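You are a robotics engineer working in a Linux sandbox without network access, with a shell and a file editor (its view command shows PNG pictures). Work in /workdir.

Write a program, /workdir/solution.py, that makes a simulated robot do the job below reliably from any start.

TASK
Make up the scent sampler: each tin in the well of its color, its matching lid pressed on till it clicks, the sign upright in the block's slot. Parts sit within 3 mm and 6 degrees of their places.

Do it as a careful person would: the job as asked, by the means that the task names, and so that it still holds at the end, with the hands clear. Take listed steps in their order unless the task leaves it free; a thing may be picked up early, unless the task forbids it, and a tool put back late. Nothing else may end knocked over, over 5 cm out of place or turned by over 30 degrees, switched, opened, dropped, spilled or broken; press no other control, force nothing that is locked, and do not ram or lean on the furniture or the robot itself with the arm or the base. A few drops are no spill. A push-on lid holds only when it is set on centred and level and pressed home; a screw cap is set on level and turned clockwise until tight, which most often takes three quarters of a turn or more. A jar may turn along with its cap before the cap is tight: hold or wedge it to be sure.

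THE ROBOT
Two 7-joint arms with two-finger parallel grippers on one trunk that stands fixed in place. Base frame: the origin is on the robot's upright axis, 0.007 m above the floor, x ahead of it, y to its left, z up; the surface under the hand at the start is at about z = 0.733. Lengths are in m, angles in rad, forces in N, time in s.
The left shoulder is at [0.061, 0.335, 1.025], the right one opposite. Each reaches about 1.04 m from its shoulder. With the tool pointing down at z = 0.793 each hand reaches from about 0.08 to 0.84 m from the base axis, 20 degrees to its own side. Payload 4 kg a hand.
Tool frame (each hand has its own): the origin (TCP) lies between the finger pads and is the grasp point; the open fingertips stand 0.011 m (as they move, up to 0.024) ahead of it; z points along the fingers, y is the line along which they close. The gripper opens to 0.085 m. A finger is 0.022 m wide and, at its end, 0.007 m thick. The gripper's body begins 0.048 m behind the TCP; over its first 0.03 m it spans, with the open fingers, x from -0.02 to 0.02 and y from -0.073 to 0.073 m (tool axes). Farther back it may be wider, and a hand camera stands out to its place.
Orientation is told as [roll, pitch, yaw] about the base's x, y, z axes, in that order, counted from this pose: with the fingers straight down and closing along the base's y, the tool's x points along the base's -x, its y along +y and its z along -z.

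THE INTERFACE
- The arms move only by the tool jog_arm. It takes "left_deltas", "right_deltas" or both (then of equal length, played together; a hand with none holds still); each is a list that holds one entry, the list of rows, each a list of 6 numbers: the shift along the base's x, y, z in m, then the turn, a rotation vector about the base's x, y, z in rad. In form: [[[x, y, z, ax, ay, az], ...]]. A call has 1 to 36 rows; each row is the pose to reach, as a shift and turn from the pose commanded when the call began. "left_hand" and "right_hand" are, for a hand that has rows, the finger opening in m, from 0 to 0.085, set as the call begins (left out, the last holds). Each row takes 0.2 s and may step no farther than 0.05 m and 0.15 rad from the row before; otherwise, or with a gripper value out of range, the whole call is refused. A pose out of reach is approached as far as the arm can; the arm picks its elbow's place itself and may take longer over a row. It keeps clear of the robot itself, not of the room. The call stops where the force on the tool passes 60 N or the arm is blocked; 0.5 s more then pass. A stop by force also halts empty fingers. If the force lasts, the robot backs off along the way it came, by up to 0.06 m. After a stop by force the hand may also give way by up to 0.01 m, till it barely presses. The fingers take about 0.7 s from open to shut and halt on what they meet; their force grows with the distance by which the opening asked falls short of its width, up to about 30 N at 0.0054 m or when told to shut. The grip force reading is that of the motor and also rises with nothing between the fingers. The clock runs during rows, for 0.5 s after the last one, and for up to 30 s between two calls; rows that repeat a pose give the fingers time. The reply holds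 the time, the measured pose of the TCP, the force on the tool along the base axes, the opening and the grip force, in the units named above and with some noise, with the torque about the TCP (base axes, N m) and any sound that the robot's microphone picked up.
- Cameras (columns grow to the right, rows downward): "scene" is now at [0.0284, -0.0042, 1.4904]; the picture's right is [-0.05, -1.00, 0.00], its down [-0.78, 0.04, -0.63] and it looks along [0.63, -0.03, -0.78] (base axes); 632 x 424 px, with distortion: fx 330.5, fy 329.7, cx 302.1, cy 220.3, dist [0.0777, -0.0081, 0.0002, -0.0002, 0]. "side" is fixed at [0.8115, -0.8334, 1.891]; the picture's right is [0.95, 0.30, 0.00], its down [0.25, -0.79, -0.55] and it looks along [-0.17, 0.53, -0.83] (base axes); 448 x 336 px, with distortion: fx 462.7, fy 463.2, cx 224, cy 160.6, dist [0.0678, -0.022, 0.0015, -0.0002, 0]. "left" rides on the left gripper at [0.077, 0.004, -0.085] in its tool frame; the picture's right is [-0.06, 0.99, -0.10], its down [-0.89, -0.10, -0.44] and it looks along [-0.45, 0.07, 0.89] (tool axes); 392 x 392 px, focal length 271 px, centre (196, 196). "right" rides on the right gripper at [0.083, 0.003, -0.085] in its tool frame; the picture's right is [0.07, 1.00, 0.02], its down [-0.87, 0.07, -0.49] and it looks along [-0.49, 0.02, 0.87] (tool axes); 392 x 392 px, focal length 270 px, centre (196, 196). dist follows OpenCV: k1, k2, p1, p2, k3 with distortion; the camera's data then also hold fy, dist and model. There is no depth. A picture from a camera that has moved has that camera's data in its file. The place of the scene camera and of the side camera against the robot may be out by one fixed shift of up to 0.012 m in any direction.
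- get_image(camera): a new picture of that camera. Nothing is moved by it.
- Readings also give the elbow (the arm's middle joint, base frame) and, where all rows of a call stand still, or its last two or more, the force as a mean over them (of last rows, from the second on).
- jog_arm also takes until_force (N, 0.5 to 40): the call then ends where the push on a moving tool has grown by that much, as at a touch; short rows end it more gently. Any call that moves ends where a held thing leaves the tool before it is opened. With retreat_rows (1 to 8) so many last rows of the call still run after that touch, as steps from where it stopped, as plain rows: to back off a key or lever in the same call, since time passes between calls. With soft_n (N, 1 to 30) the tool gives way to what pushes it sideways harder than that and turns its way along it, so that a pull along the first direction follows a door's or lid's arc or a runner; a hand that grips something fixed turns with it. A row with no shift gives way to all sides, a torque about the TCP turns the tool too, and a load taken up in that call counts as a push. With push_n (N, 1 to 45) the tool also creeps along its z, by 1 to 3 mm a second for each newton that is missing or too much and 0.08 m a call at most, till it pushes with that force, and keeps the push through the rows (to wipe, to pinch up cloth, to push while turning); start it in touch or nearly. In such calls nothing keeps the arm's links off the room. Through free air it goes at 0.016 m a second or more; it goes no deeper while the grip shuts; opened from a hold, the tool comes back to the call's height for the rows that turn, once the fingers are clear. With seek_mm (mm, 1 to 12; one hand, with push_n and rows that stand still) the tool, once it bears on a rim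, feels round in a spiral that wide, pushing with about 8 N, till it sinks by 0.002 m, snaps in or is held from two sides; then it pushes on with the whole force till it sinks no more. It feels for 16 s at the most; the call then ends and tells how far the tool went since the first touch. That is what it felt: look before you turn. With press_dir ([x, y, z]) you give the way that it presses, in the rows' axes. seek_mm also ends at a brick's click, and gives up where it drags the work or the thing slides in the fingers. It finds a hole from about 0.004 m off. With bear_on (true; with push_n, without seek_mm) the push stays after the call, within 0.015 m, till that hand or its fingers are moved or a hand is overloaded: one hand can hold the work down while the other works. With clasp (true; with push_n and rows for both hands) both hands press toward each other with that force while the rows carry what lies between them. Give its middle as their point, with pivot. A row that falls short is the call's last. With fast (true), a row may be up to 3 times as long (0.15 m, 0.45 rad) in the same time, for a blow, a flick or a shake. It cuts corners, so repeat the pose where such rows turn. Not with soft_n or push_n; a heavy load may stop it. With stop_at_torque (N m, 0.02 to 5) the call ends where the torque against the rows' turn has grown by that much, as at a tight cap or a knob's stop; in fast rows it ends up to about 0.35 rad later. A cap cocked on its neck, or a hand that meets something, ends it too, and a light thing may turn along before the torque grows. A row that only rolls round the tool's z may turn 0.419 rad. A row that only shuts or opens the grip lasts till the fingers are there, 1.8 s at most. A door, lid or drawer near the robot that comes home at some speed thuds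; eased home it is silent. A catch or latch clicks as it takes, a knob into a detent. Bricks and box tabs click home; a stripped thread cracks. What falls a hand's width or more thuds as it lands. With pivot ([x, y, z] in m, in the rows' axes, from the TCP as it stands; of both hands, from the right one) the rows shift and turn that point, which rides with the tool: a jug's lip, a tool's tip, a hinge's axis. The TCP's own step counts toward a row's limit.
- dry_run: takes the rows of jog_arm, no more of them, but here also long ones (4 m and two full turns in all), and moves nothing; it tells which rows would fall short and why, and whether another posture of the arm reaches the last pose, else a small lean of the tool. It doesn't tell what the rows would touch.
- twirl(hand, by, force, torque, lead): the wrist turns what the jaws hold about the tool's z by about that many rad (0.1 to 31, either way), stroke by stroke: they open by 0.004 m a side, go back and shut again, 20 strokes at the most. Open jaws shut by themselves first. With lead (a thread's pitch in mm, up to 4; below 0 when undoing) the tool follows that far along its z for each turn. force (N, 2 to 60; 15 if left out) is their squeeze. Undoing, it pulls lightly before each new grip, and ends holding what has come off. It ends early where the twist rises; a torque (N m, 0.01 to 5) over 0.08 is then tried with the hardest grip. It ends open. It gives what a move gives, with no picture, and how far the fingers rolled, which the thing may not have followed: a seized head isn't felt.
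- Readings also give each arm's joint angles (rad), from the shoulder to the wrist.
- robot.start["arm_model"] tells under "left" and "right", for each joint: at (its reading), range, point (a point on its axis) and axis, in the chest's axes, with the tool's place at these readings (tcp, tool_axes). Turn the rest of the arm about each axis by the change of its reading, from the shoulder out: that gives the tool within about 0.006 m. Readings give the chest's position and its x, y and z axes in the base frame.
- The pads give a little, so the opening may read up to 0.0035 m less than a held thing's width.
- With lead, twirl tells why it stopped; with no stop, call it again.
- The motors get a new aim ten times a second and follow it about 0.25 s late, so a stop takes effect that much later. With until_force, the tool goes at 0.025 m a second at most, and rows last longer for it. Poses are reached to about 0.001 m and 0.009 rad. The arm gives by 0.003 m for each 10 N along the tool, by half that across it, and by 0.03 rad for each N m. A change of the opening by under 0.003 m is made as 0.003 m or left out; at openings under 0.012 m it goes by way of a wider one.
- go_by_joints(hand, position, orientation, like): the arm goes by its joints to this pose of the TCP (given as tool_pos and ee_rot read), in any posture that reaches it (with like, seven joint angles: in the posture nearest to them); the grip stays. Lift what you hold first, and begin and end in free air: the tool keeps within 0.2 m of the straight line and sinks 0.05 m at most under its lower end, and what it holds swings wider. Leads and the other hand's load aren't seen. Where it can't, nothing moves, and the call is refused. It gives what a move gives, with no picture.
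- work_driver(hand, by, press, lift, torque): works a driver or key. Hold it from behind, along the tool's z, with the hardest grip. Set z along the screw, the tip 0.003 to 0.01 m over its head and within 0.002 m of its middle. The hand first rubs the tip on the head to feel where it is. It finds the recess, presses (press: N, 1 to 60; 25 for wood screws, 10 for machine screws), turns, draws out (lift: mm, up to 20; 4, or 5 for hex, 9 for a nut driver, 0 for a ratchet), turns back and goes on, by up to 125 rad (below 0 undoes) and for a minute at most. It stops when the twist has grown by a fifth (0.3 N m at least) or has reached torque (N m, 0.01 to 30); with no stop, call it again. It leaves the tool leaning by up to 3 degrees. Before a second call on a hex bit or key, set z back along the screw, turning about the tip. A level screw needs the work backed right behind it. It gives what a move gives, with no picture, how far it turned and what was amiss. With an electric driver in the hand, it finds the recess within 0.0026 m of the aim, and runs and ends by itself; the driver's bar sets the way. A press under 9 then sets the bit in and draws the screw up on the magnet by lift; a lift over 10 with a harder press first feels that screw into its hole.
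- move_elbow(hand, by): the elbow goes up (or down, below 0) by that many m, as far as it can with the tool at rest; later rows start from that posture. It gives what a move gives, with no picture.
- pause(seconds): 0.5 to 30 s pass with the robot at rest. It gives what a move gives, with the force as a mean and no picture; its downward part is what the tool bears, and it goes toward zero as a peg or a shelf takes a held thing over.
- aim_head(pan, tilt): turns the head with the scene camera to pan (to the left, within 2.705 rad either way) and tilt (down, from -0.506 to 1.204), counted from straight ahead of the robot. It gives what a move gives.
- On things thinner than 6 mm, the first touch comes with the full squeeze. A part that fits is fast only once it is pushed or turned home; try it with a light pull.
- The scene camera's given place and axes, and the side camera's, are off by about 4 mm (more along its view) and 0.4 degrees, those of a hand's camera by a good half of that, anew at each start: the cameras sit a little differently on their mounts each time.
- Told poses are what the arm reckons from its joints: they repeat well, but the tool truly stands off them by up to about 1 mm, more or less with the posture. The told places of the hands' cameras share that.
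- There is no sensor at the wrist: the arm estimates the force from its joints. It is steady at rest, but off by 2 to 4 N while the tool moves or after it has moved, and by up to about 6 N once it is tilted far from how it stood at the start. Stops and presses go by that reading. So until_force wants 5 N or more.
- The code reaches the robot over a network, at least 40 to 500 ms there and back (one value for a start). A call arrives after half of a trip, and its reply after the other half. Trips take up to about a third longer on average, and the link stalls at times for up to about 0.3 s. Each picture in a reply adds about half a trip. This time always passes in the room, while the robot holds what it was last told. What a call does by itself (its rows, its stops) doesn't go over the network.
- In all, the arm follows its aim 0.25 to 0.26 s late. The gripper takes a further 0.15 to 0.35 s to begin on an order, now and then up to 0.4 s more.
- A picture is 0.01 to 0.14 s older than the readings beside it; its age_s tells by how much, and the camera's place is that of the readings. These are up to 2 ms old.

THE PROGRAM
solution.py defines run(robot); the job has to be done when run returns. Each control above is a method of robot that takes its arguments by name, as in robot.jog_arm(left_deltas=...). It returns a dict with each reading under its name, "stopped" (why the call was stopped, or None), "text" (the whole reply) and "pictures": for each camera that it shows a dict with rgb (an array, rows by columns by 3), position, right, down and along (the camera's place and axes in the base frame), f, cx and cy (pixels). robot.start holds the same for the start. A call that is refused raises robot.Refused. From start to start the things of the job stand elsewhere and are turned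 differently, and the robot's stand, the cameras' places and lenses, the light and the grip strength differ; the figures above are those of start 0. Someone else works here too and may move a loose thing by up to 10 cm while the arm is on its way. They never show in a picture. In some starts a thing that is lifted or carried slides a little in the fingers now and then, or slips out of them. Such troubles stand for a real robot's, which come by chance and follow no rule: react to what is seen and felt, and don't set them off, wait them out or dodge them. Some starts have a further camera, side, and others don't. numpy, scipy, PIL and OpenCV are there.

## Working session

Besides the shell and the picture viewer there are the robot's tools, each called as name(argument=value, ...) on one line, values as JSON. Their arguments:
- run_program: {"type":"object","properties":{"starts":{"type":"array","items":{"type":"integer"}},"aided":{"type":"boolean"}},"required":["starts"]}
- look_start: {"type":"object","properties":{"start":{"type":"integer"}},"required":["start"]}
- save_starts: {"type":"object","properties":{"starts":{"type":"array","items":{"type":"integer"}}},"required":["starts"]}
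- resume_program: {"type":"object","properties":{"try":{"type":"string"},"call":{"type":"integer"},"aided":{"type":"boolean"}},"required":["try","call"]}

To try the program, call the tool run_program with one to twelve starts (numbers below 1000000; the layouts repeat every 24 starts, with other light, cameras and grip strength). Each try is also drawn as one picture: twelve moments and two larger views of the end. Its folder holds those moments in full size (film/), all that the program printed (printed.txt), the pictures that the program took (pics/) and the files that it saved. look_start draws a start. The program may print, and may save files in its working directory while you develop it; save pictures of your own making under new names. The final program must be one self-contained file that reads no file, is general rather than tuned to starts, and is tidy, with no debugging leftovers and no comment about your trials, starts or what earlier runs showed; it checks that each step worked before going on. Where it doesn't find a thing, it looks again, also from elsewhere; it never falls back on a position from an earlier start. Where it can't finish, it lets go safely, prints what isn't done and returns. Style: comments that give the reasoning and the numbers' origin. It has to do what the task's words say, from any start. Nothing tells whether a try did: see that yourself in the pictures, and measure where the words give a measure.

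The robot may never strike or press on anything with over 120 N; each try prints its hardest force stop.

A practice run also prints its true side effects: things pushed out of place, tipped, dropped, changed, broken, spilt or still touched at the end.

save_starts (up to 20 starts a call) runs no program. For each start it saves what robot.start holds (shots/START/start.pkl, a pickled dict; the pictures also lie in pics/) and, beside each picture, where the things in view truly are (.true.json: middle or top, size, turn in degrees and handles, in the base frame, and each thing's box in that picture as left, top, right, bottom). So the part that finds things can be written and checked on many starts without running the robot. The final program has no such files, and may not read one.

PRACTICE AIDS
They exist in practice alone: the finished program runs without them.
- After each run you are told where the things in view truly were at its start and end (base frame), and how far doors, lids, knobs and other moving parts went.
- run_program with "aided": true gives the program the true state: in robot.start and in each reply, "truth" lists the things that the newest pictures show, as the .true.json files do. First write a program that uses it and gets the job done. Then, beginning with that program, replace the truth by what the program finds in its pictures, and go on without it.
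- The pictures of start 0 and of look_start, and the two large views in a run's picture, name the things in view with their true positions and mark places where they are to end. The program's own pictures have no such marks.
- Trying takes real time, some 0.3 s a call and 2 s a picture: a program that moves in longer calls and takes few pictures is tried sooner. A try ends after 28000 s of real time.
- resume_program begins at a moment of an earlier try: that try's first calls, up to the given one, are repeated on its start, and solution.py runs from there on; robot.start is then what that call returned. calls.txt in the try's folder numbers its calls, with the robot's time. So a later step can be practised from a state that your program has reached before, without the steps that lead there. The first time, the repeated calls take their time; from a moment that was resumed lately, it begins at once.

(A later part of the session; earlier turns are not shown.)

```bash
cd /workdir && cat src/d_bench.py src/e_plan.py
```

```text
# --------------------------------------------------------------------------- what is known

class Bench:
    """The table's height, the kit's scale, where each thing is and which parts are in place."""

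    def __init__(self):
        self.table, self.scale, self.measured = TABLE, 1.0, False
        self.things, self.done = {}, set()
        self.wells = ["paint"] * 5  # their colours, once they are read
        self.overview, self.head_shift = None, np.zeros(3)

    def hull(self, thing):
        return self.things[thing](self.scale * body(thing.kind))

    def cloud(self, *but):
        return np.vstack([np.zeros((0, 3))] + [pose(part_points(thing.kind, self.scale))
                                               for thing, pose in self.things.items() if thing not in but])

    def thickness(self, part):
        return self.scale * (SIGN[1] if part == THE_SIGN else 2 * RADIUS[part.kind])

    def opening(self, part):
        """Room for 7 mm on either side; for the sign, also for its leaning or the hand's."""
        return 0.06 if part == THE_SIGN else self.thickness(part) + 0.014

    def seat(self, part):
        """Where a part belongs."""
        if part == THE_SIGN:
            place = np.array([0, SLOT_Y, BLOCK[2] - SINK["sign"]])
        else:
            place = well(self.wells.index(part.colour))
            place += UP * (HEIGHT["tin"] - SINK["lid"]) * (part.kind == "lid")
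        return self.things[THE_BLOCK] @ Pose(self.scale * place)

    def is_seated(self, part):
        """Whether a part was last seen down in its seat; a lid rests 2 mm high until it is pressed.
        Beyond 2 degrees the sign topples against the slot's side."""
        offset = self.seat(part).inverse() @ self.things[part]
        high, tilt = (0.003, 0.03) if part == THE_SIGN else (0.006, 0.1)
        return np.hypot(*offset.p[:2]) < 0.003 and offset.p[2] < high and offset.tilt < tilt

    def free_spot(self, near, *but):
        """A bare place on the table that both hands reach with ease."""
        spots = lattice(np.arange(0.36, 0.57, 0.02), np.arange(-0.2, 0.21, 0.02), self.table)
        room = np.minimum(cKDTree(self.cloud(*but)[:, :2]).query(spots[:, :2])[0], 0.09)
        bare = self.overview.sample("pale", self.overview.project(spots[:, None] + ring(0.08, 0, 12)))
        return spots[np.argmax(20 * room + bare.mean(1) - np.linalg.norm(spots - near, axis=1))]

    def search(self, view, thing, places):
        """Find a big thing among these places: its pose and the kit's scale, or None."""
        scales = (self.scale,) if self.measured or thing != THE_BLOCK else (0.94, 1, 1.06)
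        pose, scale, score = search(view, probes_of(thing.kind, self.wells), places, scales)
        dbg("SEARCH", thing.kind, pose.p, pose.yaw, score)
        return (pose, scale) if score > 0.78 else None

    def survey(self, picture):
        """Take in the head camera's picture; gives the things that it shows."""
        view = View(picture, camera_pose(picture).shifted(self.head_shift), table_white(picture["rgb"]))
        places = lattice(np.arange(0.25, 1.05, 0.012), np.arange(-0.7, 0.7, 0.012), self.table)
        self.overview, seen = view, {}
        if found := self.search(view, THE_BLOCK, places):
            doubt = (0.01, 0.01, 0, 0, 0, 0.03, 0 if self.measured else 0.03)
            seen[THE_BLOCK], self.scale, _ = fit(view, block_shapes(self.wells), *found, doubt, (4, 3, 2))
            view.hide(seen[THE_BLOCK](self.scale * body("block")), 0)
        if found := self.search(view, THE_LEAFLET, places):
            doubt = (0.02, 0.02, 0, 0, 0, 0.1, 0)
            seen[THE_LEAFLET] = fit(view, LEAFLET_SHAPES, *found, doubt, (5, 3, 2))[0]
            view.hide(seen[THE_LEAFLET](self.scale * PRINT), 0)
        for part in self.done:
            view.hide(self.hull(part))
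        if found := self.search(view, THE_REST, places):
            seen[THE_REST], seen[THE_SIGN] = found[0], found[0].shifted(UP * REST_FLOOR * self.scale)
            for thing in (THE_REST, THE_SIGN):
                view.hide(seen[thing](self.scale * body(thing.kind)), 0)
        for colour in COLOURS:
            kinds = [kind for kind in RADIUS if Thing(kind, colour) not in self.done]
            seen.update(spot_parts(view, colour, kinds, self.table, self.scale))
        for thing, pose in seen.items():  # within a centimetre, a hand's camera knew better
            if thing not in self.things or np.linalg.norm(pose.p - self.things[thing].p) > 0.01:
                self.things[thing] = pose
        return seen

    def measure(self, view):
        """From a hand's picture of the whole block: the scale, the wells' colours, and by how much
        the head camera is out."""
        rough, rough_scale = self.things[THE_BLOCK], self.scale
        if not (found := self.search(view, THE_BLOCK, self.places_in(view))):
            raise Trouble("the block is not in sight")
        block, scale, share = fit(view, block_shapes(self.wells), *found,
                                  (0.005, 0.005, 0, 0, 0.005, 0.03, 0.03), (10, 5, 3, 3, 2))
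        floors = view.project(block(scale * np.array([well(i) + ring(0.01, 0, 8) for i in range(5)])))
        wells = [max(COLOURS, key=lambda colour: view.sample(colour, floor).mean()) for floor in floors]
        dbg("MEASURE", block.p, block.yaw, scale, share, wells, rough.p, rough_scale)
        if share < 0.7 or len(set(wells)) < 5:
            raise Trouble("the block's wells can't be made out")
        self.scale, self.wells, self.measured = scale, wells, True
        if np.linalg.norm((block.p - rough.p)[:2]) < 0.035:  # more than that, and it has been moved
            def corrected(point):
                return block.p + (point - rough.p) * scale / rough_scale
            self.head_shift = corrected(self.overview.camera.p) - self.overview.camera.p
            self.things = {}
            self.survey(self.overview.picture)
        self.things[THE_BLOCK] = Pose(block.p, turn(yaw=block.yaw))

    def places_in(self, view):
        middle = view.point_at(np.array(view.hidden.shape[::-1]) / 2, self.table)
        return around(middle, 0.2, 0.01)

    def fit_block(self, view, near=None):
        """Measure the block anew; False if it isn't there.  What is in place moves with it."""
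        view, near = view.copy(), near or self.things[THE_BLOCK]
        carried_along = near @ self.things[THE_BLOCK].inverse()
        for part in self.done:
            view.hide(carried_along(self.hull(part)), 3)
        block, _, share = fit(view, block_shapes(self.wells), Pose(np.r_[near.p[:2], self.table], near.R),
                              self.scale, (0.003, 0.003, 0.001, 0, 0, 0.01, 0))
        dbg("BLOCK", (block.p - near.p) * 1e3, (block.yaw - near.yaw) * 1e3, share)
        if share > 0.55:
            self.things[THE_BLOCK] = block
            self.things.update({part: self.seat(part) for part in self.done})
        return share > 0.55

    def fit_rest(self, view, near):
        """Measure the sign in its rest; False if it isn't there."""
        if near.inverse()(view.camera.p)[0] > 0:  # it reads the same from behind: use the nearer end
            near = near @ Pose(np.zeros(3), turn(yaw=np.pi))
        rest, _, share = fit(view, REST_SHAPES, near, self.scale, (0.006, 0.006, 0, 0, 0, 0.1, 0), (24, 8, 3, 2))
        sign = fit_sign(view, rest.shifted(UP * REST_FLOOR * self.scale), self.scale, 0.002, 0.004)
        dbg("REST", rest.p, rest.yaw, share)
        if share < 0.25 or not sign:
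            return False
        self.things.update({THE_REST: rest, THE_SIGN: self.leaning(sign, rest)})
        return True

    def leaning(self, sign, slot):
        """Where the sign's top shows well off its slot, its foot is still in there and it leans."""
        off = -sign.inverse()(slot.p)[1]
        return sign if abs(off) < 0.004 else sign @ nudge(np.array([0, -off, 0, -off / SIGN[2] / self.scale, 0, 0]))

    def locate(self, view, thing):
        """Look for a thing anywhere in a hand's picture; True if it is there."""
        if THE_LEAFLET in self.things:
            view.hide(self.things[THE_LEAFLET](self.scale * PRINT))
        if thing == THE_BLOCK:
            found = self.search(view, thing, self.places_in(view))
            if found and not self.measured:
                self.things[thing], self.scale = found
            return bool(found) and (not self.measured or self.fit_block(view, found[0]))
        if thing == THE_SIGN:  # pale on pale it is hard to find, but its dark rest is not
            view.hide(self.hull(THE_BLOCK))
            if THE_REST in self.things and self.fit_rest(view, self.things[THE_REST]):
                return True
            found = self.search(view, THE_REST, self.places_in(view))
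            return bool(found) and self.fit_rest(view, found[0])
        for other, pose in self.things.items():  # its neighbours, for the fingers to pass them
            if other.kind in RADIUS and other != thing and other not in self.done:
                share, pose = fit_standing(view, other, pose, self.scale, (0.005, 0.005, 0, 0, 0, 0, 0))
                if share > 0.55:
                    self.things[other] = pose
        self.hide_look_alikes(view, thing)
        if pose := locate_part(view, thing, self.things.get(thing), self.table, self.scale):
            self.things[thing] = pose
        return bool(pose)

    def hide_look_alikes(self, view, part):
        """Mask what else has a part's colour: its label, its well and its mate.  Where the part
        was left on them, they stay in sight."""
        index, block = self.wells.index(part.colour), self.things[THE_BLOCK]
        view.hide(block(self.scale * box((*LABEL, 0), label(index))), 4)
        mate = Thing("lid" if part.kind == "tin" else "tin", part.colour)
        hulls = [block(self.scale * (well(index) + ring(RADIUS["tin"], 0, 24)))]
        for hull in hulls + ([self.hull(mate)] if mate in self.things else []):
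            if part not in self.things or np.linalg.norm((self.things[part].p - hull.mean(0))[:2]) > 0.03:
                view.hide(hull, 4)


# ---------------------------------------------------------------------------------- planning

@dataclass
class Plan:
    part: Thing
    hand: Hand
    hold: Pose  # of the hand, in the part's frame
    source: Pose  # of the part, as it is taken
    target: Pose  # and as it is set down
    final: bool  # whether that is its seat, or only a better place to take it from


def holds(kind, scale):
    """Ways to hold a part: the hand's pose in its frame, pitched about the line of the jaws."""
    if kind == "sign":  # with the pads' whole length, which still keeps them 9 mm above the lids
        return [Pose(np.array([along, 0, 0.047 * scale + 0.016]), turn(0, pitch)).backed(0.008)
                for pitch in np.radians([0, 10, -10, 20, 30]) for along in (0, 0.02, -0.02)]
    found = []
    for pitch in np.radians(sorted(np.r_[5, -5, -150:151:10], key=abs)):
        if kind == "tin":  # high enough for the fingertips to stay 5 mm off the block
            height, depth = scale * (0.028 if abs(pitch) < 0.75 else 0.02), scale * 0.0105
        elif abs(pitch) < 0.75:  # the pads' lowest point 1.5 mm off the table
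            height = 0.008
            depth = (0.0025 - 0.007 * abs(np.sin(pitch))) / np.cos(pitch) + 0.004
        else:
            break
        reach = tip_reach(2 * RADIUS[kind] * scale)
        found.append(Pose(UP * height, turn(0, pitch)).backed(reach - depth))
    return found


def stances(kind, pose, most_lean):
    """Poses that are as good as this one, with their costs.  Tins and lids are round.  The sign
    reads the same from behind, and may lean in a slot (degrees), which lends the arm some reach."""
    if kind != "sign":
        return [(0, pose @ Pose(np.zeros(3), turn(yaw=a))) for a in np.radians(np.arange(0, 360, 15))]
    return [(12 * abs(lean), pose @ Pose(np.zeros(3), turn(lean, 0, flip)))
            for lean in np.radians(np.arange(-most_lean, most_lean + 1)) for flip in (0, np.pi)]


def resting_stances(kind, spot, scale):
    """Ways to leave a tin or lid on the table.  From up to 30 degrees it drops back on its foot;
    a tin that can't be stood up in one go may be left on its side."""
    found = []
    for tip, yaw in product(np.radians([0, 15, -15, 30, -30, 90, -90]), np.radians(np.arange(0, 360, 20))):
        R = turn(0, tip, yaw)
        middle = Pose(spot + UP * scale * middle_height(kind, R), R)
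        found.append((6 * abs(tip), middle.backed(-scale * HEIGHT[kind] / 2)))
    return found


def way_out(part, pose):
    """The line along which a part is reached for and lifted: the sign has to follow its slot."""
    return pose.R[:, 2] if part == THE_SIGN else UP


def way_in(plan, target, scale):
    """The hand's poses from above a seat to beyond its floor.  The slot is just 1.6 mm longer than the
    sign, and a corner that catches only turns the sign in the fingers.  So one corner dips in first
    and is brought against its end of the slot; the other then clears its own end."""
    sink = SINK[plan.part.kind] * scale
    steps = [(0, sink + 0.012, 0), (0, -0.012, 0)]  # a corner's shift outward, its height, its dip
    if plan.part == THE_SIGN:
        steps[:1] = [(-0.003, 0.038, 0.08), (-0.003, sink / 2, 0.08), (0.0015, sink / 2, 0.08),
                     (0.0015, sink / 2, 0), (0, sink / 3, 0)]
    corner = np.array([SIGN[0] * scale / 2, 0, 0])
    ways = [[target @ Pose(end * corner + (end * outward, 0, height), turn(0, end * dip))
             @ Pose(-end * corner) @ plan.hold for outward, height, dip in steps] for end in (-1, 1)]
    return max(ways, key=lambda way: plan.hand.slack(way[0]))


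def best_stance(bench, part, hand, hold, choices, cloud, most_tilt):
    """Of the part's poses, the one at which this hold is easiest: (cost, pose).  A hand that is
    upright, well within reach, 12 mm clear of everything and need not turn costs nothing."""
    boxes, best = hand_boxes(bench.opening(part)), (np.inf, None)
    lift = 0.05 if part == THE_SIGN else 0.04
    cloud = cloud[np.linalg.norm(cloud - choices[0][1].p, axis=1) < 0.35]
    for cost, stance in sorted(choices, key=lambda choice: choice[0]):
        pose = stance @ hold
        under = -pose.angles[1]  # pitched this way, the camera hangs below the hand
        cost += 2 * pose.tilt + max(under, 0) + 0.05 * abs(hand.unwrapped(pose) - hand.yaw)
        if (cost >= best[0] or pose.tilt > most_tilt or under > 0.62
                or lowest(pose, boxes) < bench.table + 0.001):
            continue
        slack = min(hand.slack(pose), hand.slack(pose.shifted(lift * way_out(part, stance))))
        if slack >= 0:
            cost += 40 * max(0.008 - slack, 0) + 6 * max(1 - clearance(pose, boxes, cloud) / 0.012, 0) ** 2
            best = min(best, (cost, stance), key=lambda b: b[0])
    return best


def make_plan(bench, part, handicaps):
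    """The easiest way to bring a part to its seat, or else to where it can be taken better.
    `handicaps` is what it costs to use each hand."""
    cloud, at = bench.cloud(part), bench.things[part]
    sources, seats = stances(part.kind, at, 14), stances(part.kind, bench.seat(part), 3)
    seats = [(3 * cost, pose) for cost, pose in seats]
    rests = part != THE_SIGN and resting_stances(part.kind, bench.free_spot(at.p, part), bench.scale)
    least, plan = np.inf, None
    for hold, hand in product(holds(part.kind, bench.scale), handicaps):
        taking, source = best_stance(bench, part, hand, hold, sources, cloud, 1.06)
        taking += handicaps[hand] + 15 * abs(hold.p[0]) * (part == THE_SIGN)
        for detour, targets, most_tilt in ((0, seats, 0.56), (4, rests, 1.06)):
            if targets and taking + detour < least:
                leaving, target = best_stance(bench, part, hand, hold, targets, cloud, most_tilt)
                if taking + detour + leaving < least:
                    least = taking + detour + leaving
                    plan = Plan(part, hand, hold, source, target, final=not detour)
    if not plan:
        raise Trouble(f"neither hand can bring {part} to its place")
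    dbg("PLAN", str(part), plan.hand.side, round(least, 2), np.degrees((plan.source @ plan.hold).angles).round(), np.degrees((plan.target @ plan.hold).angles).round(), plan.final)
    return plan


def route(hand, goal, boxes, cloud, table):
    """Stops on the way to a pose: up, across and down.  The lowest crossing passes 2 cm over a
    lidded tin in the block.  Where the sign or the leaflet is in the way, or the reach is short,
    the hand goes higher, or comes in toward the shoulder to turn there."""
    def gap(pose):
        return clearance(pose, boxes, cloud[np.linalg.norm(cloud - pose.p, axis=1) < 0.35])

    wanted = min(0.02, gap(hand.aim), gap(goal)) - 0.002
    least_slack = min(0, hand.slack(hand.aim), hand.slack(goal)) - 0.004
    routes, direct = [], [(0, 0)] * bool(np.linalg.norm(goal.p - hand.aim.p) < 0.03)
    for tuck, height in [*direct, *product((0, 0.06, 0.14), (0.075, 0.125, 0.18))]:
        up, over = (hand.within_reach(q.shifted(UP * max(table + height - lowest(q, boxes), 0)))
                    for q in (hand.aim, goal))
        inner = [hand.within_reach(Pose(q.p, turn(yaw=q.angles[2])), tuck) for q in (up, over) if tuck]
        stops = [hand.aim, up, *inner, over, goal]
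        poses = [q for a, b in zip(stops, stops[1:]) for q in hand.sweep(a, b, 0.015)]
        if min(map(hand.slack, poses)) >= least_slack:
            routes.append((min(map(gap, poses)), stops[1:]))
            if routes[-1][0] >= wanted:
                return stops[1:]
    room, stops = max(routes, key=lambda r: r[0], default=(0, None))
    dbg("TIGHT ROUTE", room, wanted, len(routes))
    if room < 0.004:
        raise Trouble(f"the {hand.side} hand has no clear way")
    return stops
```

```bash
cd /workdir && cat src/f_job.py src/z_debug.py tmp/x_drop.py
```

```text
# ----------------------------------------------------------------------------------- the job

class Job:
    """One hand works at a time; the other waits beside the robot."""

    def __init__(self, robot):
        self.robot, self.bench = robot, Bench()
        self.hands = [Hand(robot, side) for side in ("left", "right")]
        self.hand = None  # the one that is out
        self.carried = None  # the plan of the part that it holds
        self.mishaps = Counter()  # by part and hand

    # Getting about

    def travel(self, goal, opening=None):
        hand, bench, plan = self.hand, self.bench, self.carried
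        middles, halves = hand_boxes(hand.width if opening is None else max(opening, hand.width))
        if plan:  # the part counts as a box round it
            corners = plan.hold.inverse()(bench.scale * body(plan.part.kind))
            middles = np.vstack([middles, (corners.max(0) + corners.min(0)) / 2])
            halves = np.vstack([halves, np.ptp(corners, axis=0) / 2])
        stops = route(hand, goal, (middles, halves), bench.cloud(plan and plan.part), bench.table)
        for i, stop in enumerate(stops):
            if stop is goal or not (stop.close_to(hand.aim) or stop.close_to(goal)):
                hand.move(stop, opening=opening if i else None)
                self.check_grip()

    def check_grip(self):
        """The pads may give by 3.5 mm on a tin or lid; half the sign's thickness tells it from air."""
        if self.carried:
            part, thickness = self.carried.part, self.bench.thickness(self.carried.part)
            if abs(self.hand.width - thickness) > min(0.004, thickness / 2):
                self.carried = None
                raise Trouble(f"{part} is not in the fingers")

    def home(self, hand):
        """Beside the robot, out of the head camera's view and of the other arm's way."""
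        return Pose(np.array([0.32, 0.68 * np.sign(hand.shoulder[1]), self.bench.table + 0.22]),
                    turn(yaw=np.pi))

    def park(self):
        if self.hand:
            self.travel(self.home(self.hand))
        self.hand = None

    def use(self, hand):
        """Bring a hand out.  The first time, it calibrates its camera over a bare place."""
        if hand is not self.hand:
            self.park()
            self.hand = hand
        if not hand.mount:
            spot, best = self.bench.free_spot(hand.aim.p) + UP * 0.06, (0.65, None, None)
            for yaw in np.radians([180, 125, 235]):
                if best[0] < 0.8:
                    self.travel(hand.within_reach(Pose(spot, turn(yaw=yaw)) @ Pose(np.array([-0.04, 0, 0]))),
                                opening=0.085)
                    best = max(best, hand.calibration(), key=lambda found: found[0])
            _, hand.mount, hand.white = best
        if not hand.mount:
            raise Trouble(f"the {hand.side} camera doesn't show the fingers clearly")

    def upright_over(self, point, back):
        """An upright hand as near as it gets to `back` behind a point, turned as little as need be."""
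        hand = self.hand
        wishes = [Pose(point, turn(yaw=yaw)) @ Pose(np.array([-back, 0, 0]))
                  for yaw in np.radians(np.arange(0, 360, 30))]
        wishes = [q for q in wishes if hand.slack(hand.within_reach(q)) > -0.001]
        return hand.within_reach(min(wishes, key=lambda q: (
            np.linalg.norm(hand.within_reach(q).p - q.p) + 0.01 * abs(hand.unwrapped(q) - hand.yaw))))

    # Looking

    def look(self):
        view, pose = self.hand.look()
        if plan := self.carried:
            view.hide((pose @ plan.hold.inverse())(self.bench.scale * body(plan.part.kind)), 3)
        return self.hand.hide_fingers(view, pose)

    def look_down_on(self, point):
        """From 0.2 m up the picture spans 0.4 m, and its middle lies 0.07 m ahead of the fingers."""
        self.travel(self.upright_over(np.r_[point[:2], self.bench.table + 0.2], 0.07),
                    opening=None if self.carried else 0.085)
        return self.look()

    def survey(self):
        self.park()
        return self.bench.survey(self.robot.get_image(camera="scene")["pictures"]["scene"])

    def nearest_hand(self, point):
        return min(self.hands, key=lambda hand: np.linalg.norm(hand.shoulder - point))

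    def find(self, thing):
        """Look for a thing that isn't where it was: from higher up, from the head, and then with
        the hands over the whole table."""
        bench = self.bench
        dbg("FIND", str(thing))
        if self.hand and self.hand.mount and thing in bench.things:
            if bench.locate(self.look_down_on(bench.things[thing].p), thing):
                return
        if not self.carried:
            if thing in self.survey():
                return
            for point in lattice((0.45, 0.75), (0.4, 0.13, -0.13, -0.4), bench.table):
                self.use(self.nearest_hand(point))
                if bench.locate(self.look_down_on(point), thing):
                    return
        raise Trouble(f"{thing} is nowhere to be seen")

    def get_bearings(self):
        """Survey the table, feel its height, and measure the block from close by."""
        bench = self.bench
        self.find(THE_BLOCK)
        self.use(hand := self.nearest_hand(bench.things[THE_BLOCK].p))
        self.travel(self.upright_over(bench.free_spot(hand.aim.p) + UP * 0.05, 0), opening=0.055)
        if not hand.push(0.06, 8, step=0.002):
            raise Trouble("the fingers don't meet the table")
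        bench.table = hand.pose.p[2] - tip_reach(hand.width)
        dbg("TABLE", bench.table)
        bench.measure(self.look_down_on(bench.things[THE_BLOCK].p))

    # Taking and leaving

    def plan_for(self, part):
        """Changing hands takes time, but is worth it after a mishap."""
        return make_plan(self.bench, part, {
            hand: 0.3 * (hand is not self.hand) + 0.5 * self.mishaps[part, hand] ** 2
            for hand in self.hands})

    def approach(self, part):
        """Hover over a part till two pictures in a row agree on it: somebody may be moving it."""
        bench, sighted = self.bench, False
        if part not in bench.things:
            self.find(part)
        for _ in range(6):
            plan, before = self.plan_for(part), bench.things[part]
            self.use(plan.hand)
            self.travel((plan.source @ plan.hold).shifted(0.055 * way_out(part, plan.source)),
                        opening=bench.opening(part))
            if not bench.locate(self.look(), part):
                self.find(part)
                continue
            moved = bench.things[part].p - before.p
            dbg("SEEN", str(part), moved * 1e3, np.degrees(bench.things[part].tilt), err(part, bench.things[part]))
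            if sighted and np.linalg.norm(moved) < 0.003:
                plan.source = plan.source.shifted(moved)
                return plan
            sighted = True
        raise Trouble(f"{part} doesn't stay put")

    def grasp(self, plan):
        hand, pose = self.hand, plan.source @ plan.hold
        if hand.move(pose, step=0.005, touch=8) and hand.pose.p[2] > pose.p[2] + 0.003:
            raise Trouble(f"the fingers met something on the way down to {plan.part}")
        hand.grip(0)
        self.carried = plan
        self.check_grip()

    def release(self):
        hand, plan, self.carried = self.hand, self.carried, None
        left = self.bench.things[plan.part] = hand.pose @ plan.hold.inverse()
        if plan.part == THE_SIGN and self.sign_in_slot():
            # Jaws that open wide set the sign rocking till it topples against the slot's side.  So
            # they only loosen by their least step, and slide off its top right over its foot.
            hand.grip(hand.width + 0.0032)
            if hand.read("finger_force") < 5:
                hand.move(hand.aim.shifted(0.05 * (2 * UP - left.R[:, 2])), step=0.003)
                hand.grip(self.bench.opening(THE_SIGN))
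                return
        hand.grip(self.bench.opening(plan.part))
        self.rise()

    def rise(self):
        self.hand.move(self.hand.within_reach(self.hand.aim.shifted(UP * 0.045)), step=0.015)

    def set_down(self, target):
        """Lower the carried part till it bears on something, and let go."""
        pose = target @ self.carried.hold
        self.travel(self.hand.within_reach(pose.shifted(0.03 * way_out(self.carried.part, target))))
        self.hand.move(pose, step=0.003, touch=7) or self.hand.push(0.012, 7)
        self.release()

    def sight_seat(self, plan):
        """Hold the part near its seat and measure both in one picture, so that what is left of the
        camera's error cancels and a slide in the fingers shows.  Gives the part's pose to aim for."""
        bench, hand, part = self.bench, self.hand, plan.part
        stance = bench.seat(part).inverse() @ plan.target
        # A tin or lid is held away from the camera, so that it hides neither seat nor label.
        aside, above = {"tin": (0.04, 0.061), "lid": (0.035, 0.045), "sign": (0, 0.045)}[part.kind]
        for higher in (0, 0.03, 0):
            self.travel(hand.within_reach(
                bench.seat(part) @ stance @ Pose(np.array([aside, 0, above + higher])) @ plan.hold))
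            view, pose = hand.look()
            held = self.see_held(view, part, pose @ plan.hold.inverse())
            plan.hold = held.inverse() @ pose
            hand.hide_fingers(view, pose).hide(held(bench.scale * body(part.kind)), 3)
            if bench.fit_block(view):
                plan.target = bench.seat(part) @ stance
                return plan.target.shifted(self.play_of_tin(view, part.colour) if part.kind == "lid" else 0)
            if higher:
                self.find(THE_BLOCK)
        raise Trouble("the block can't be made out")

    def see_held(self, view, part, expected):
        """The jaws centre a part between them, but it may have slid along the pads."""
        if part == THE_SIGN:
            share, held = 1, fit_sign(view, expected, self.bench.scale, 0.003, 0.001) or expected
        else:
            share, held = fit_standing(view, part, expected, self.bench.scale, (0.004, 0.001, 0.005, 0, 0, 0, 0))
        dbg("HELD", str(part), (expected.inverse() @ held).p * 1e3, share, err(part, held))
        if share < 0.38:
            raise Trouble(f"{part} sits askew in the fingers")
        return held

    def play_of_tin(self, view, colour):
        """How far a tin stands off the middle of its well, which leaves it a millimetre."""
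        bench, tin = self.bench, Thing("tin", colour)
        share, pose = fit_standing(view, tin, bench.seat(tin), bench.scale, (0.002, 0.002, 0.0005, 0, 0, 0, 0))
        dbg("PLAY", (pose.p - bench.seat(tin).p) * 1e3, share, err(tin, pose))
        if share < 0.3:
            bench.done.discard(tin)
            raise Trouble(f"{tin} is no longer in its well")
        return pose.p - bench.seat(tin).p

    def seat(self, plan):
        """Lower the part into its seat.  One that stops on the rim is lifted and aimed anew, then
        a little to each side: the chamfers take up about 1.5 mm."""
        hand, sink = self.hand, SINK[plan.part.kind] * self.bench.scale
        for aside in 0.0012 * np.array([(0, 0), (0, 0), (1, 0), (-1, 0), (0, 1), (0, -1)]):
            target = self.sight_seat(plan) @ Pose(np.r_[aside, 0])
            above, *way = way_in(plan, target, self.bench.scale)
            self.travel(above)
            hand.clicked = False
            any(hand.move(pose, step=0.0015, touch=10) for pose in way)
            short = hand.pose.p[2] - (target @ plan.hold).p[2]
            dbg("SEAT", str(plan.part), (hand.pose.p - (target @ plan.hold).p) * 1e3)
            self.check_grip()
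            if short < sink / 2:
                if short > 0.004:  # it is in, but rubs
                    hand.push(0.012, 16)
                return self.release()
            hand.move(hand.aim.shifted(UP * 0.015))
            if plan.part == THE_SIGN:
                self.feel_foot(plan)
        raise Trouble(f"{plan.part} doesn't go into its place")

    def feel_foot(self, plan):
        """The camera looks down on the sign's edge, and can't tell how far it has slid down in the
        fingers.  Standing it on the block, between the slot and the lids, tells that."""
        bench, hand = self.bench, self.hand
        beside = bench.things[THE_BLOCK].R @ (0, -0.01, SINK["sign"] * bench.scale)
        pose = plan.target.shifted(beside) @ plan.hold
        self.travel(hand.within_reach(pose.shifted(UP * 0.035)))
        if hand.push(0.05, 7):
            plan.hold = plan.hold.shifted(UP * (hand.pose.p[2] - pose.p[2]))
        dbg("FOOT", (hand.pose.p - pose.p) * 1e3)
        hand.move(hand.aim.shifted(UP * 0.01))

    def inspect(self, part):
        """Look how a part sits that the hand has just let go of."""
        bench, view = self.bench, self.look()
        seen = bench.fit_block(view) and (self.see_sign(view) if part == THE_SIGN else bench.locate(view, part))
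        dbg("SITS", str(part), seen, (bench.seat(part).inverse() @ bench.things[part]).p * 1e3, np.degrees(bench.things[part].tilt), err(part, bench.things[part]))
        if not (seen and bench.is_seated(part)):
            raise Trouble(f"{part} doesn't sit right")

    def see_sign(self, view):
        """From straight above, the sign's top shows whether it leans.  From a little to the side, it
        shows how high it stands, that is whether an end has stayed up on the block."""
        bench, hand = self.bench, self.hand
        seat = bench.seat(THE_SIGN)
        seat = seat @ Pose(np.zeros(3), turn(yaw=np.pi * (seat.R[:, 0] @ hand.aim.R[:, 0] < 0)))
        self.travel(hand.within_reach(hand.aim.shifted(bench.seat(THE_SIGN).R[:, 1] * -0.022)))
        side_view, sign = self.look(), seat
        for _ in range(2):
            if not (sign := fit_sign(view, sign, bench.scale, 0.001, 0.007)):
                return False
            sign = fit(side_view, SIGN_TOP, sign, bench.scale, (0, 0, 0.005, 0, 0.05, 0, 0), (5, 3, 2))[0]
        bench.things[THE_SIGN] = bench.leaning(sign, seat)
        return True

    def press(self, plan):
        """Press a lid home with the shut fingertips.  It clicks at 15 to 25 N and is then fast where
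        it is, so the push has to go on well beyond that."""
        hand, bench = self.hand, self.bench
        R = (plan.target @ plan.hold).R
        tip = R @ (0.007 * np.sign(round(-R[2, 0], 2)), 0, 0.004 - tip_reach(0)) - 0.004 * UP
        pose = Pose(bench.seat(plan.part)(UP * HEIGHT["lid"] * bench.scale) - tip, R)
        hand.grip(0)
        hand.move(pose.shifted(UP * 0.007), step=0.01)
        for force in (33, 40, 40):
            hand.push(0.04, force, step=0.0012)
            if hand.clicked:
                break
        proud = hand.pose.p[2] - pose.p[2]
        self.rise()
        dbg("PRESSED", str(plan.part), proud * 1e3, hand.clicked)
        if not hand.clicked or proud > 0.005:
            raise Trouble(f"{plan.part} doesn't click home")
        hand.clicked = False

    def straighten_sign(self):
        """The slot lets the sign lean by 7 degrees.  Shutting the fingers on it right over the slot
        stands it on its foot again; an end that is up on the block drops in when drawn off it."""
        bench = self.bench
        askew, bench.things[THE_SIGN] = bench.things[THE_SIGN], bench.seat(THE_SIGN)
        plan = self.plan_for(THE_SIGN)
        stance = bench.seat(THE_SIGN).inverse() @ plan.target
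        self.use(hand := plan.hand)
        self.travel(hand.within_reach(plan.target.backed(0.05) @ plan.hold), opening=0.06)
        if not bench.fit_block(self.look()):
            self.find(THE_BLOCK)
            raise Trouble("the block has moved")
        plan.source = bench.seat(THE_SIGN) @ stance
        self.grasp(plan)
        if abs(askew.R[2, 0]) > 0.05:
            downhill = -np.sign(askew.R[2, 0]) * unit(askew.R[:, 0] * (1, 1, 0))
            hand.move(hand.aim.shifted(0.01 * downhill), step=0.002, touch=8)
        else:
            hand.push(0.005, 6, step=0.001)
        self.release()

    def bring(self, part):
        """Bring one part to its place, if need be by way of a better place to take it from."""
        if part == THE_SIGN and self.sign_in_slot():
            self.straighten_sign()
        else:
            for _ in range(4):
                plan = self.approach(part)
                if self.bench.is_seated(part):
                    break
                self.grasp(plan)
                self.hand.move(self.hand.aim.shifted(0.035 * way_out(part, plan.source)), step=0.007)
                self.check_grip()
                if plan.final:
                    self.seat(plan)
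                    break
                self.set_down(plan.target)
        self.inspect(part)
        if part.kind == "lid":
            self.press(plan)
        self.bench.done.add(part)

    def sign_in_slot(self):
        at = self.bench.things.get(THE_SIGN)
        return at is not None and np.linalg.norm(at.p - self.bench.seat(THE_SIGN).p) < 0.025

    def back_off(self):
        """After trouble: put back what is still held, free the fingers and rise."""
        if self.carried and self.hand.width > self.bench.thickness(self.carried.part) * 0.85:
            self.set_down(self.carried.source)
        elif self.hand:
            self.carried = None
            if self.hand.read("finger_force") > 15 and self.hand.width > 0.001:
                self.hand.grip(self.hand.width + 0.014)
            if self.hand.aim.p[2] < self.bench.table + 0.13:
                self.rise()

    def attempt(self, step, *arguments):
        try:
            step(*arguments)
            return True
        except (Trouble, self.robot.Refused) as trouble:
            print(f"Trouble: {trouble}")
            return False

    def recover(self):
        any(self.attempt(self.back_off) for _ in range(3))

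    def work(self):
        """All tins, then all lids, then the sign, with six goes at each.  Gives what is left undone."""
        done = self.bench.done
        parts = [Thing(kind, colour) for kind in RADIUS for colour in COLOURS] + [THE_SIGN]
        for hand in self.hands:  # they start with the last joint near an end: turn off it first
            self.attempt(hand.move, Pose(hand.aim.p, turn(yaw=np.pi / 2 * (1 if hand.yaw < np.pi else -1))))
            self.attempt(hand.move, self.home(hand))
        for _ in range(3):
            if self.attempt(self.get_bearings):
                break
            self.recover()
        goes = Counter()
        while self.bench.measured and not self.carried:
            ready = [part for part in parts if part not in done and goes[part] < 6
                     and (part.kind != "lid" or Thing("tin", part.colour) in done)]
            if not ready:
                break
            goes[ready[0]] += 1
            if not self.attempt(self.bring, ready[0]):
                self.mishaps[ready[0], self.hand] += 1
                self.recover()
        self.attempt(self.park)
        return [part for part in parts if part not in done]


def run(robot):
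    undone = Job(robot).work()
    print("Not in place: " + ", ".join(map(str, undone)) if undone else "The sampler is made up.")


# ---- development wrapper (not part of the final program)
import pickle as _pk, time as _tm, traceback as _tb, builtins as _bi
_run = run
_out = None
TRUTH = {}
def dbg(*a):
    _bi.print(*[np.round(x, 3).tolist() if isinstance(x, (np.ndarray, float, np.floating)) else x for x in a], file=_out, flush=True)
def print(*a):
    _bi.print(*a); dbg('PRINT', *a)
def err(part, pose):
    t = TRUTH.get({'tin': f'{part.colour} tin candle', 'lid': f'{part.colour} tin lid', 'sign': 'sampler sign'}[part.kind])
    return '' if not t else f"ERR {np.round((pose(UP * t['size'][2] / 2) - t['centre']) * 1e3, 1).tolist()} tilt {t['tilt']}"
class _Spy:
    def __init__(s, r):
        s.r = r; s.start = r.start; s.Refused = r.Refused; s.log = []; s.last = r.start; s.n = 0
        for t in r.start.get('truth') or []: TRUTH[t['name']] = t
        if 'left' not in r.start['pictures']:
            s.start = {**r.start, **r.pause(seconds=1)}
            s.start['pictures'] = {c: r.get_image(camera=c)['pictures'][c] for c in ('left', 'right')}
    def __getattr__(s, name):
        def call(**k):
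            rep = getattr(s.r, name)(**k); s.n += 1
            for t in rep.get('truth') or []:
                TRUTH[t['name']] = t
            if 'left_tool_pos' in rep: s.last = rep
            if name == 'get_image':
                tag = '<'.join(f.name for f in _tb.extract_stack()[-5:-1][::-1])
                c = k['camera']; p = dict(rep['pictures'][c]); p['rgb'] = cv2.imencode('.png', p['rgb'])[1]
                s.log.append(dict(tag=tag, cam=c, pic=p, state={a: v for a, v in s.last.items() if a not in ('pictures', 'truth', 'text', 'arm_model')}, T=dict(TRUTH), fresh=[t['name'] for t in rep.get('truth') or []]))
                dbg(f'  #{s.n} PIC {len(s.log)-1} {c} {tag}')
            elif name == 'jog_arm':
                for h in ('left', 'right'):
                    if h + '_deltas' in k:
                        ex = [x[:200].replace("the force on the tool changed by as much as was asked; the commanded pose now lies on the row's line, as far along as the tool got", 'touch') for x in rep['text'].split('\n') if not x.startswith(('left_', 'right_', 't:', 'chest', 'head')) and 'allow a turn' not in x]
                        dbg(f'  #{s.n}', h[0], rep['t'], len(k[h + '_deltas'][0]), {a: round(v, 4) if isinstance(v, float) else v for a, v in k.items() if 'deltas' not in a} or '', rep[h + '_tool_pos'], rep[h + '_ee_rot'], 'F', rep[h + '_ft_force'], 'w', rep[h + '_width'], rep[h + '_finger_force'], 'j', np.round(rep[h + '_joint angles'], 1)[[2, 3, 6]], *ex)
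            else: dbg(f'  #{s.n}', name, rep['text'][-150:].replace('\n', ' '))
            return rep
        return call
def run(robot):
    global _out
    _out = open('trace.txt', 'w'); spy = _Spy(robot); t0 = _tm.process_time()
    try: _run(spy)
    except BaseException:
        dbg(_tb.format_exc()); raise
    finally:
        dbg('CPU', _tm.process_time() - t0); _pk.dump(spy.log, open('log.pkl', 'wb'))

KINDS = ("tin", "lid"); CHANCE = 0.6
_move, _init = Hand.move, Job.__init__
def _i(self, robot):
    global JOB, RNG, DROPPED
    _init(self, robot); JOB = self; RNG = np.random.default_rng(int(robot.start['left_tool_pos'][0] * 1e4)); DROPPED = set()
def _m(self, goal, step=0.045, opening=None, touch=None):
    plan = JOB.carried
    if plan and plan.part.kind in KINDS and plan.part not in DROPPED and np.linalg.norm((goal.p - self.aim.p)[:2]) > 0.08:
        DROPPED.add(plan.part)
        if RNG.random() < CHANCE:
            poses = self.sweep(self.aim, goal, step); k = RNG.integers(len(poses))
            _move(self, poses[k])
            try: _move(self, poses[min(k + 2, len(poses) - 1)], opening=self.width + 0.006)
            except Trouble: pass
            _move(self, self.aim, opening=0); self.robot.pause(seconds=1); self.robot.get_image(camera="scene")
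            t = TRUTH[{'tin': f'{plan.part.colour} tin candle', 'lid': f'{plan.part.colour} tin lid', 'sign': 'sampler sign'}[plan.part.kind]]
            rel = JOB.bench.things[THE_BLOCK].inverse()(t['centre']) * 1e3
            raise Trouble(f"DROP {plan.part} {k}/{len(poses)} at {rel.round().astype(int).tolist()} tilt {t['tilt']}")
    return _move(self, goal, step, opening, touch)
Hand.move, Job.__init__ = _m, _i
```

```bash
cd /workdir && cat sheet.py tr.sh brief.py; python3 sheet.py 019_start71:0,2,3,4,5,7; cat runs/019_start71/trace.txt | head -50
```

```text
import pickle,sys,numpy as np,glob,cv2
from PIL import Image,ImageDraw
items=[]
for a in sys.argv[1:]:
    r,ii=a.split(':'); d='runs/'+r; L=pickle.load(open(d+'/log.pkl','rb'))
    items+=[(r,int(i),L[int(i)]) for i in ii.split(',')]
n=min(4,len(items)); W=Image.new('RGB',(392*n,392*((len(items)+n-1)//n)))
for k,(r,i,l) in enumerate(items):
    m=Image.fromarray(cv2.imdecode(l['pic']['rgb'],1))
    if m.size[0]==632: m=m.crop((120,0,512,392))
    ImageDraw.Draw(m).text((3,3),f"{r}:{i} {l['cam']} {l['tag']}",fill=(255,0,0)); W.paste(m,(392*(k%n),392*(k//n)))
W.save('tmp/z.png')
#!/bin/bash
# tr.sh run_start [pattern]: trace without jog lines
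f=$(ls -d runs/$1 | tail -1)/trace.txt
awk '/ PIC /{p=$3; next} /^  #/{next} {print "p" p, $0}' $f | cut -c1-190 | grep -E "${2:-.}"
import sys,re,glob,numpy as np
V=lambda l:[np.array(eval(x)) for x in re.findall(r'\[[^\]]*\]',l)]
for d in sorted(glob.glob('runs/'+sys.argv[1]+'*')):
    out=[]; pic='-'; n={}
    for l in open(d+'/trace.txt'):
        l=l.rstrip(); t=l.split()[0] if l.split() else ''
        if ' PIC ' in l: pic=l.split()[2]
        bad=False
        if t=='PADS': bad=float(l.split()[-1])<0.8
        elif t=='SEAT': bad=V(l)[0][2]>4
        elif t in('SEEN','HELD','SITS'):
            v=V(l); bad=(len(v)>1 and np.abs(v[1][:2]).max()>2.5) or np.abs(v[0]).max()>{'SEEN':14,'HELD':2.5,'SITS':3.5}[t]
        elif t=='BLOCK': bad=float(l.split()[-1])<0.75 or np.abs(V(l)[0]).max()>3.5
        elif t=='PRESSED': bad=float(l.split()[-2])>2 or 'False' in l
        elif t=='PLAN': bad='False' in l
        elif t in('PRINT','FIND','FOOT','TIGHT','Traceback'): bad='made up' not in l and pic!='-'
        if bad: out.append(f'  p{pic} '+re.sub(r'(\.\d)\d+(?=[,\]])',r'\1',l)[:150])
    print(d[5:],'pics',pic); print('\n'.join(out[:int(sys.argv[2]) if len(sys.argv)>2 else 14]))
  #1 l 3.1 12  [0.376, 0.0188, 1.0422] [-0.002, -0.002, 1.573] F [-0.2, -1.1, 0.5] w 0.085 0.0 j [-0.1, 1.5, 0.8]
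  #2 l 8.1 17  [0.3213, 0.6801, 0.9599] [-0.003, 0.002, 3.138] F [0.2, -1.0, 0.9] w 0.085 0.1 j [0.5, 1.7, 1.1]
  #3 r 11.3 12  [0.4551, -0.4897, 1.0519] [-0.002, -0.001, 1.576] F [0.7, -0.5, 1.4] w 0.085 0.1 j [0.5, 1.5, -1.0]
  #4 r 14.7 12  [0.3193, -0.6799, 0.9592] [0.0, 0.0, 3.141] F [1.5, -1.1, 1.6] w 0.085 0.0 j [0.3, 1.7, 1.1]
FIND the block
  #5 PIC 0 scene survey<find<get_bearings<attempt
SEARCH block [0.652, -0.157, 0.74] -1.71 0.977
SEARCH leaflet [0.874, -0.058, 0.74] -1.71 0.939
SEARCH rest [0.754, -0.223, 0.74] -1.85 0.93
  #6 r 23.9 13 {'right_hand': 0.085} [0.4007, -0.2, 0.8262] [0.003, -0.002, 3.142] F [0.3, -1.0, 0.4] w 0.085 0.0 j [0.1, 2.1, -0.2]
  #7 r 25.1 1 {'right_hand': 0.085} [0.4007, -0.2004, 0.7999] [0.003, -0.002, 3.14] F [2.2, -0.9, 0.7] w 0.085 0.1 j [0.1, 2.1, -0.2]
  #8 PIC 1 right picture<calibration<use<get_bearings
PADS right [1.033, 1.858, -1.748] 0.93
  #9 r 28.1 1 {'right_hand': 0.055} [0.3794, -0.1993, 0.7893] [0.003, -0.002, 3.142] F [1.0, -1.8, 0.8] w 0.055 0.1 j [0.1, 2.2, -0.2]
  #10 r 33.6 31 {'until_force': 8} [0.3803, -0.1992, 0.7504] [0.0, 0.0, 3.141] F [-0.3, -1.4, 2.4] w 0.055 0.1 j [0.1, 2.2, -0.2] stopped in row 23 (right hand): touch
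TABLE 0.731
  #11 r 34.9 2  [0.3791, -0.2002, 0.8168] [0.0, 0.002, 3.141] F [1.6, -1.0, 1.9] w 0.055 0.1 j [0.1, 2.2, -0.3]
  #12 r 37.7 9 {'right_hand': 0.085} [0.7227, -0.1608, 0.9306] [0.0, -0.001, 3.141] F [1.1, -1.6, 0.2] w 0.085 0.1 j [0.2, 0.4, -0.2]
  #13 PIC 2 right picture<look<look<look_down_on
SEARCH block [0.647, -0.303, 0.731] -1.676 0.752
PRINT Trouble: the block is not in sight
FIND the block
  #14 r 39.8 1 {'right_hand': 0.085} [0.7225, -0.1603, 0.9308] [0.0, 0.0, 3.141] F [2.2, -0.5, 0.6] w 0.085 0.1 j [0.2, 0.5, -0.2]
  #15 PIC 3 right picture<look<look<look_down_on
SEARCH block [0.67, -0.106, 0.731] -1.71 0.785
  #16 r 43.7 9 {'right_hand': 0.055} [0.3795, -0.1999, 0.8169] [0.0, 0.002, -3.142] F [0.4, -1.5, 1.0] w 0.055 0.0 j [0.1, 2.2, -0.3]
  #17 r 44.8 1 {'right_hand': 0.055} [0.3792, -0.2001, 0.7805] [0.002, 0.0, 3.141] F [1.1, -1.7, 1.5] w 0.055 0.1 j [0.1, 2.2, -0.3]
  #18 r 49.5 31 {'until_force': 8} [0.3806, -0.1996, 0.7507] [0.0, 0.0, 3.141] F [0.5, -0.5, 2.8] w 0.055 0.0 j [0.1, 2.2, -0.3] stopped in row 19 (right hand): touch
TABLE 0.731
  #19 r 50.7 2  [0.3797, -0.2003, 0.817] [0.0, 0.001, -3.142] F [0.9, 0.5, -0.2] w 0.055 0.1 j [0.1, 2.2, -0.3]
  #20 r 53.8 9 {'right_hand': 0.085} [0.7279, -0.1421, 0.9306] [0.001, -0.002, 2.615] F [1.8, -0.9, 0.7] w 0.085 0.2 j [0.3, 0.3, -0.8]
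  #21 PIC 4 right picture<look<look<look_down_on
SEARCH block [0.653, -0.233, 0.731] -1.71 0.771
PRINT Trouble: the block is not in sight
FIND the block
  #22 r 55.8 1 {'right_hand': 0.085} [0.7281, -0.142, 0.9309] [0.0, 0.0, 2.616] F [1.5, -0.3, 0.8] w 0.085 0.1 j [0.3, 0.3, -0.8]
  #23 PIC 5 right picture<look<look<look_down_on
SEARCH block [0.656, -0.229, 0.731] -1.71 0.772
  #24 r 61.5 19  [0.3198, -0.6799, 0.9512] [-0.006, 0.007, 3.14] F [2.8, -1.0, 0.6] w 0.085 0.2 j [0.2, 1.7, 1.0]
  #25 PIC 6 scene survey<find<get_bearings<attempt
SEARCH block [0.658, -0.16, 0.731] -1.71 0.976
SEARCH leaflet [0.886, -0.058, 0.731] -1.71 0.94
SEARCH rest [0.76, -0.226, 0.731] -1.815 0.926
  #26 r 70.6 14 {'right_hand': 0.055} [0.3606, -0.2002, 0.8169] [-0.005, 0.003, 3.14] F [1.0, -0.8, 0.6] w 0.055 0.1 j [0.0, 2.2, -0.4]
  #27 r 71.6 1 {'right_hand': 0.055} [0.3605, -0.2006, 0.7808] [-0.002, -0.002, 3.138] F [0.5, -0.8, 2.4] w 0.055 0.0 j [0.0, 2.2, -0.3]
  #28 r 76.4 31 {'until_force': 8} [0.3607, -0.2001, 0.7506] [-0.002, 0.0, 3.14] F [0.2, -0.1, 0.0] w 0.055 0.5 j [0.0, 2.3, -0.3] stopped in row 20 (right hand): touch
TABLE 0.731
  #29 r 78.4 2  [0.3597, -0.2002, 0.8162] [-0.002, 0.0, 3.14] F [1.9, -0.6, 0.5] w 0.055 0.1 j [0.1, 2.2, -0.4]
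  #30 r 81.4 9 {'right_hand': 0.085} [0.7299, -0.1626, 0.9296] [-0.002, -0.002, 3.14] F [2.1, -0.8, -0.6] w 0.085 0.1 j [0.1, 0.4, -0.2]
  #31 PIC 7 right picture<look<look<look_down_on
```

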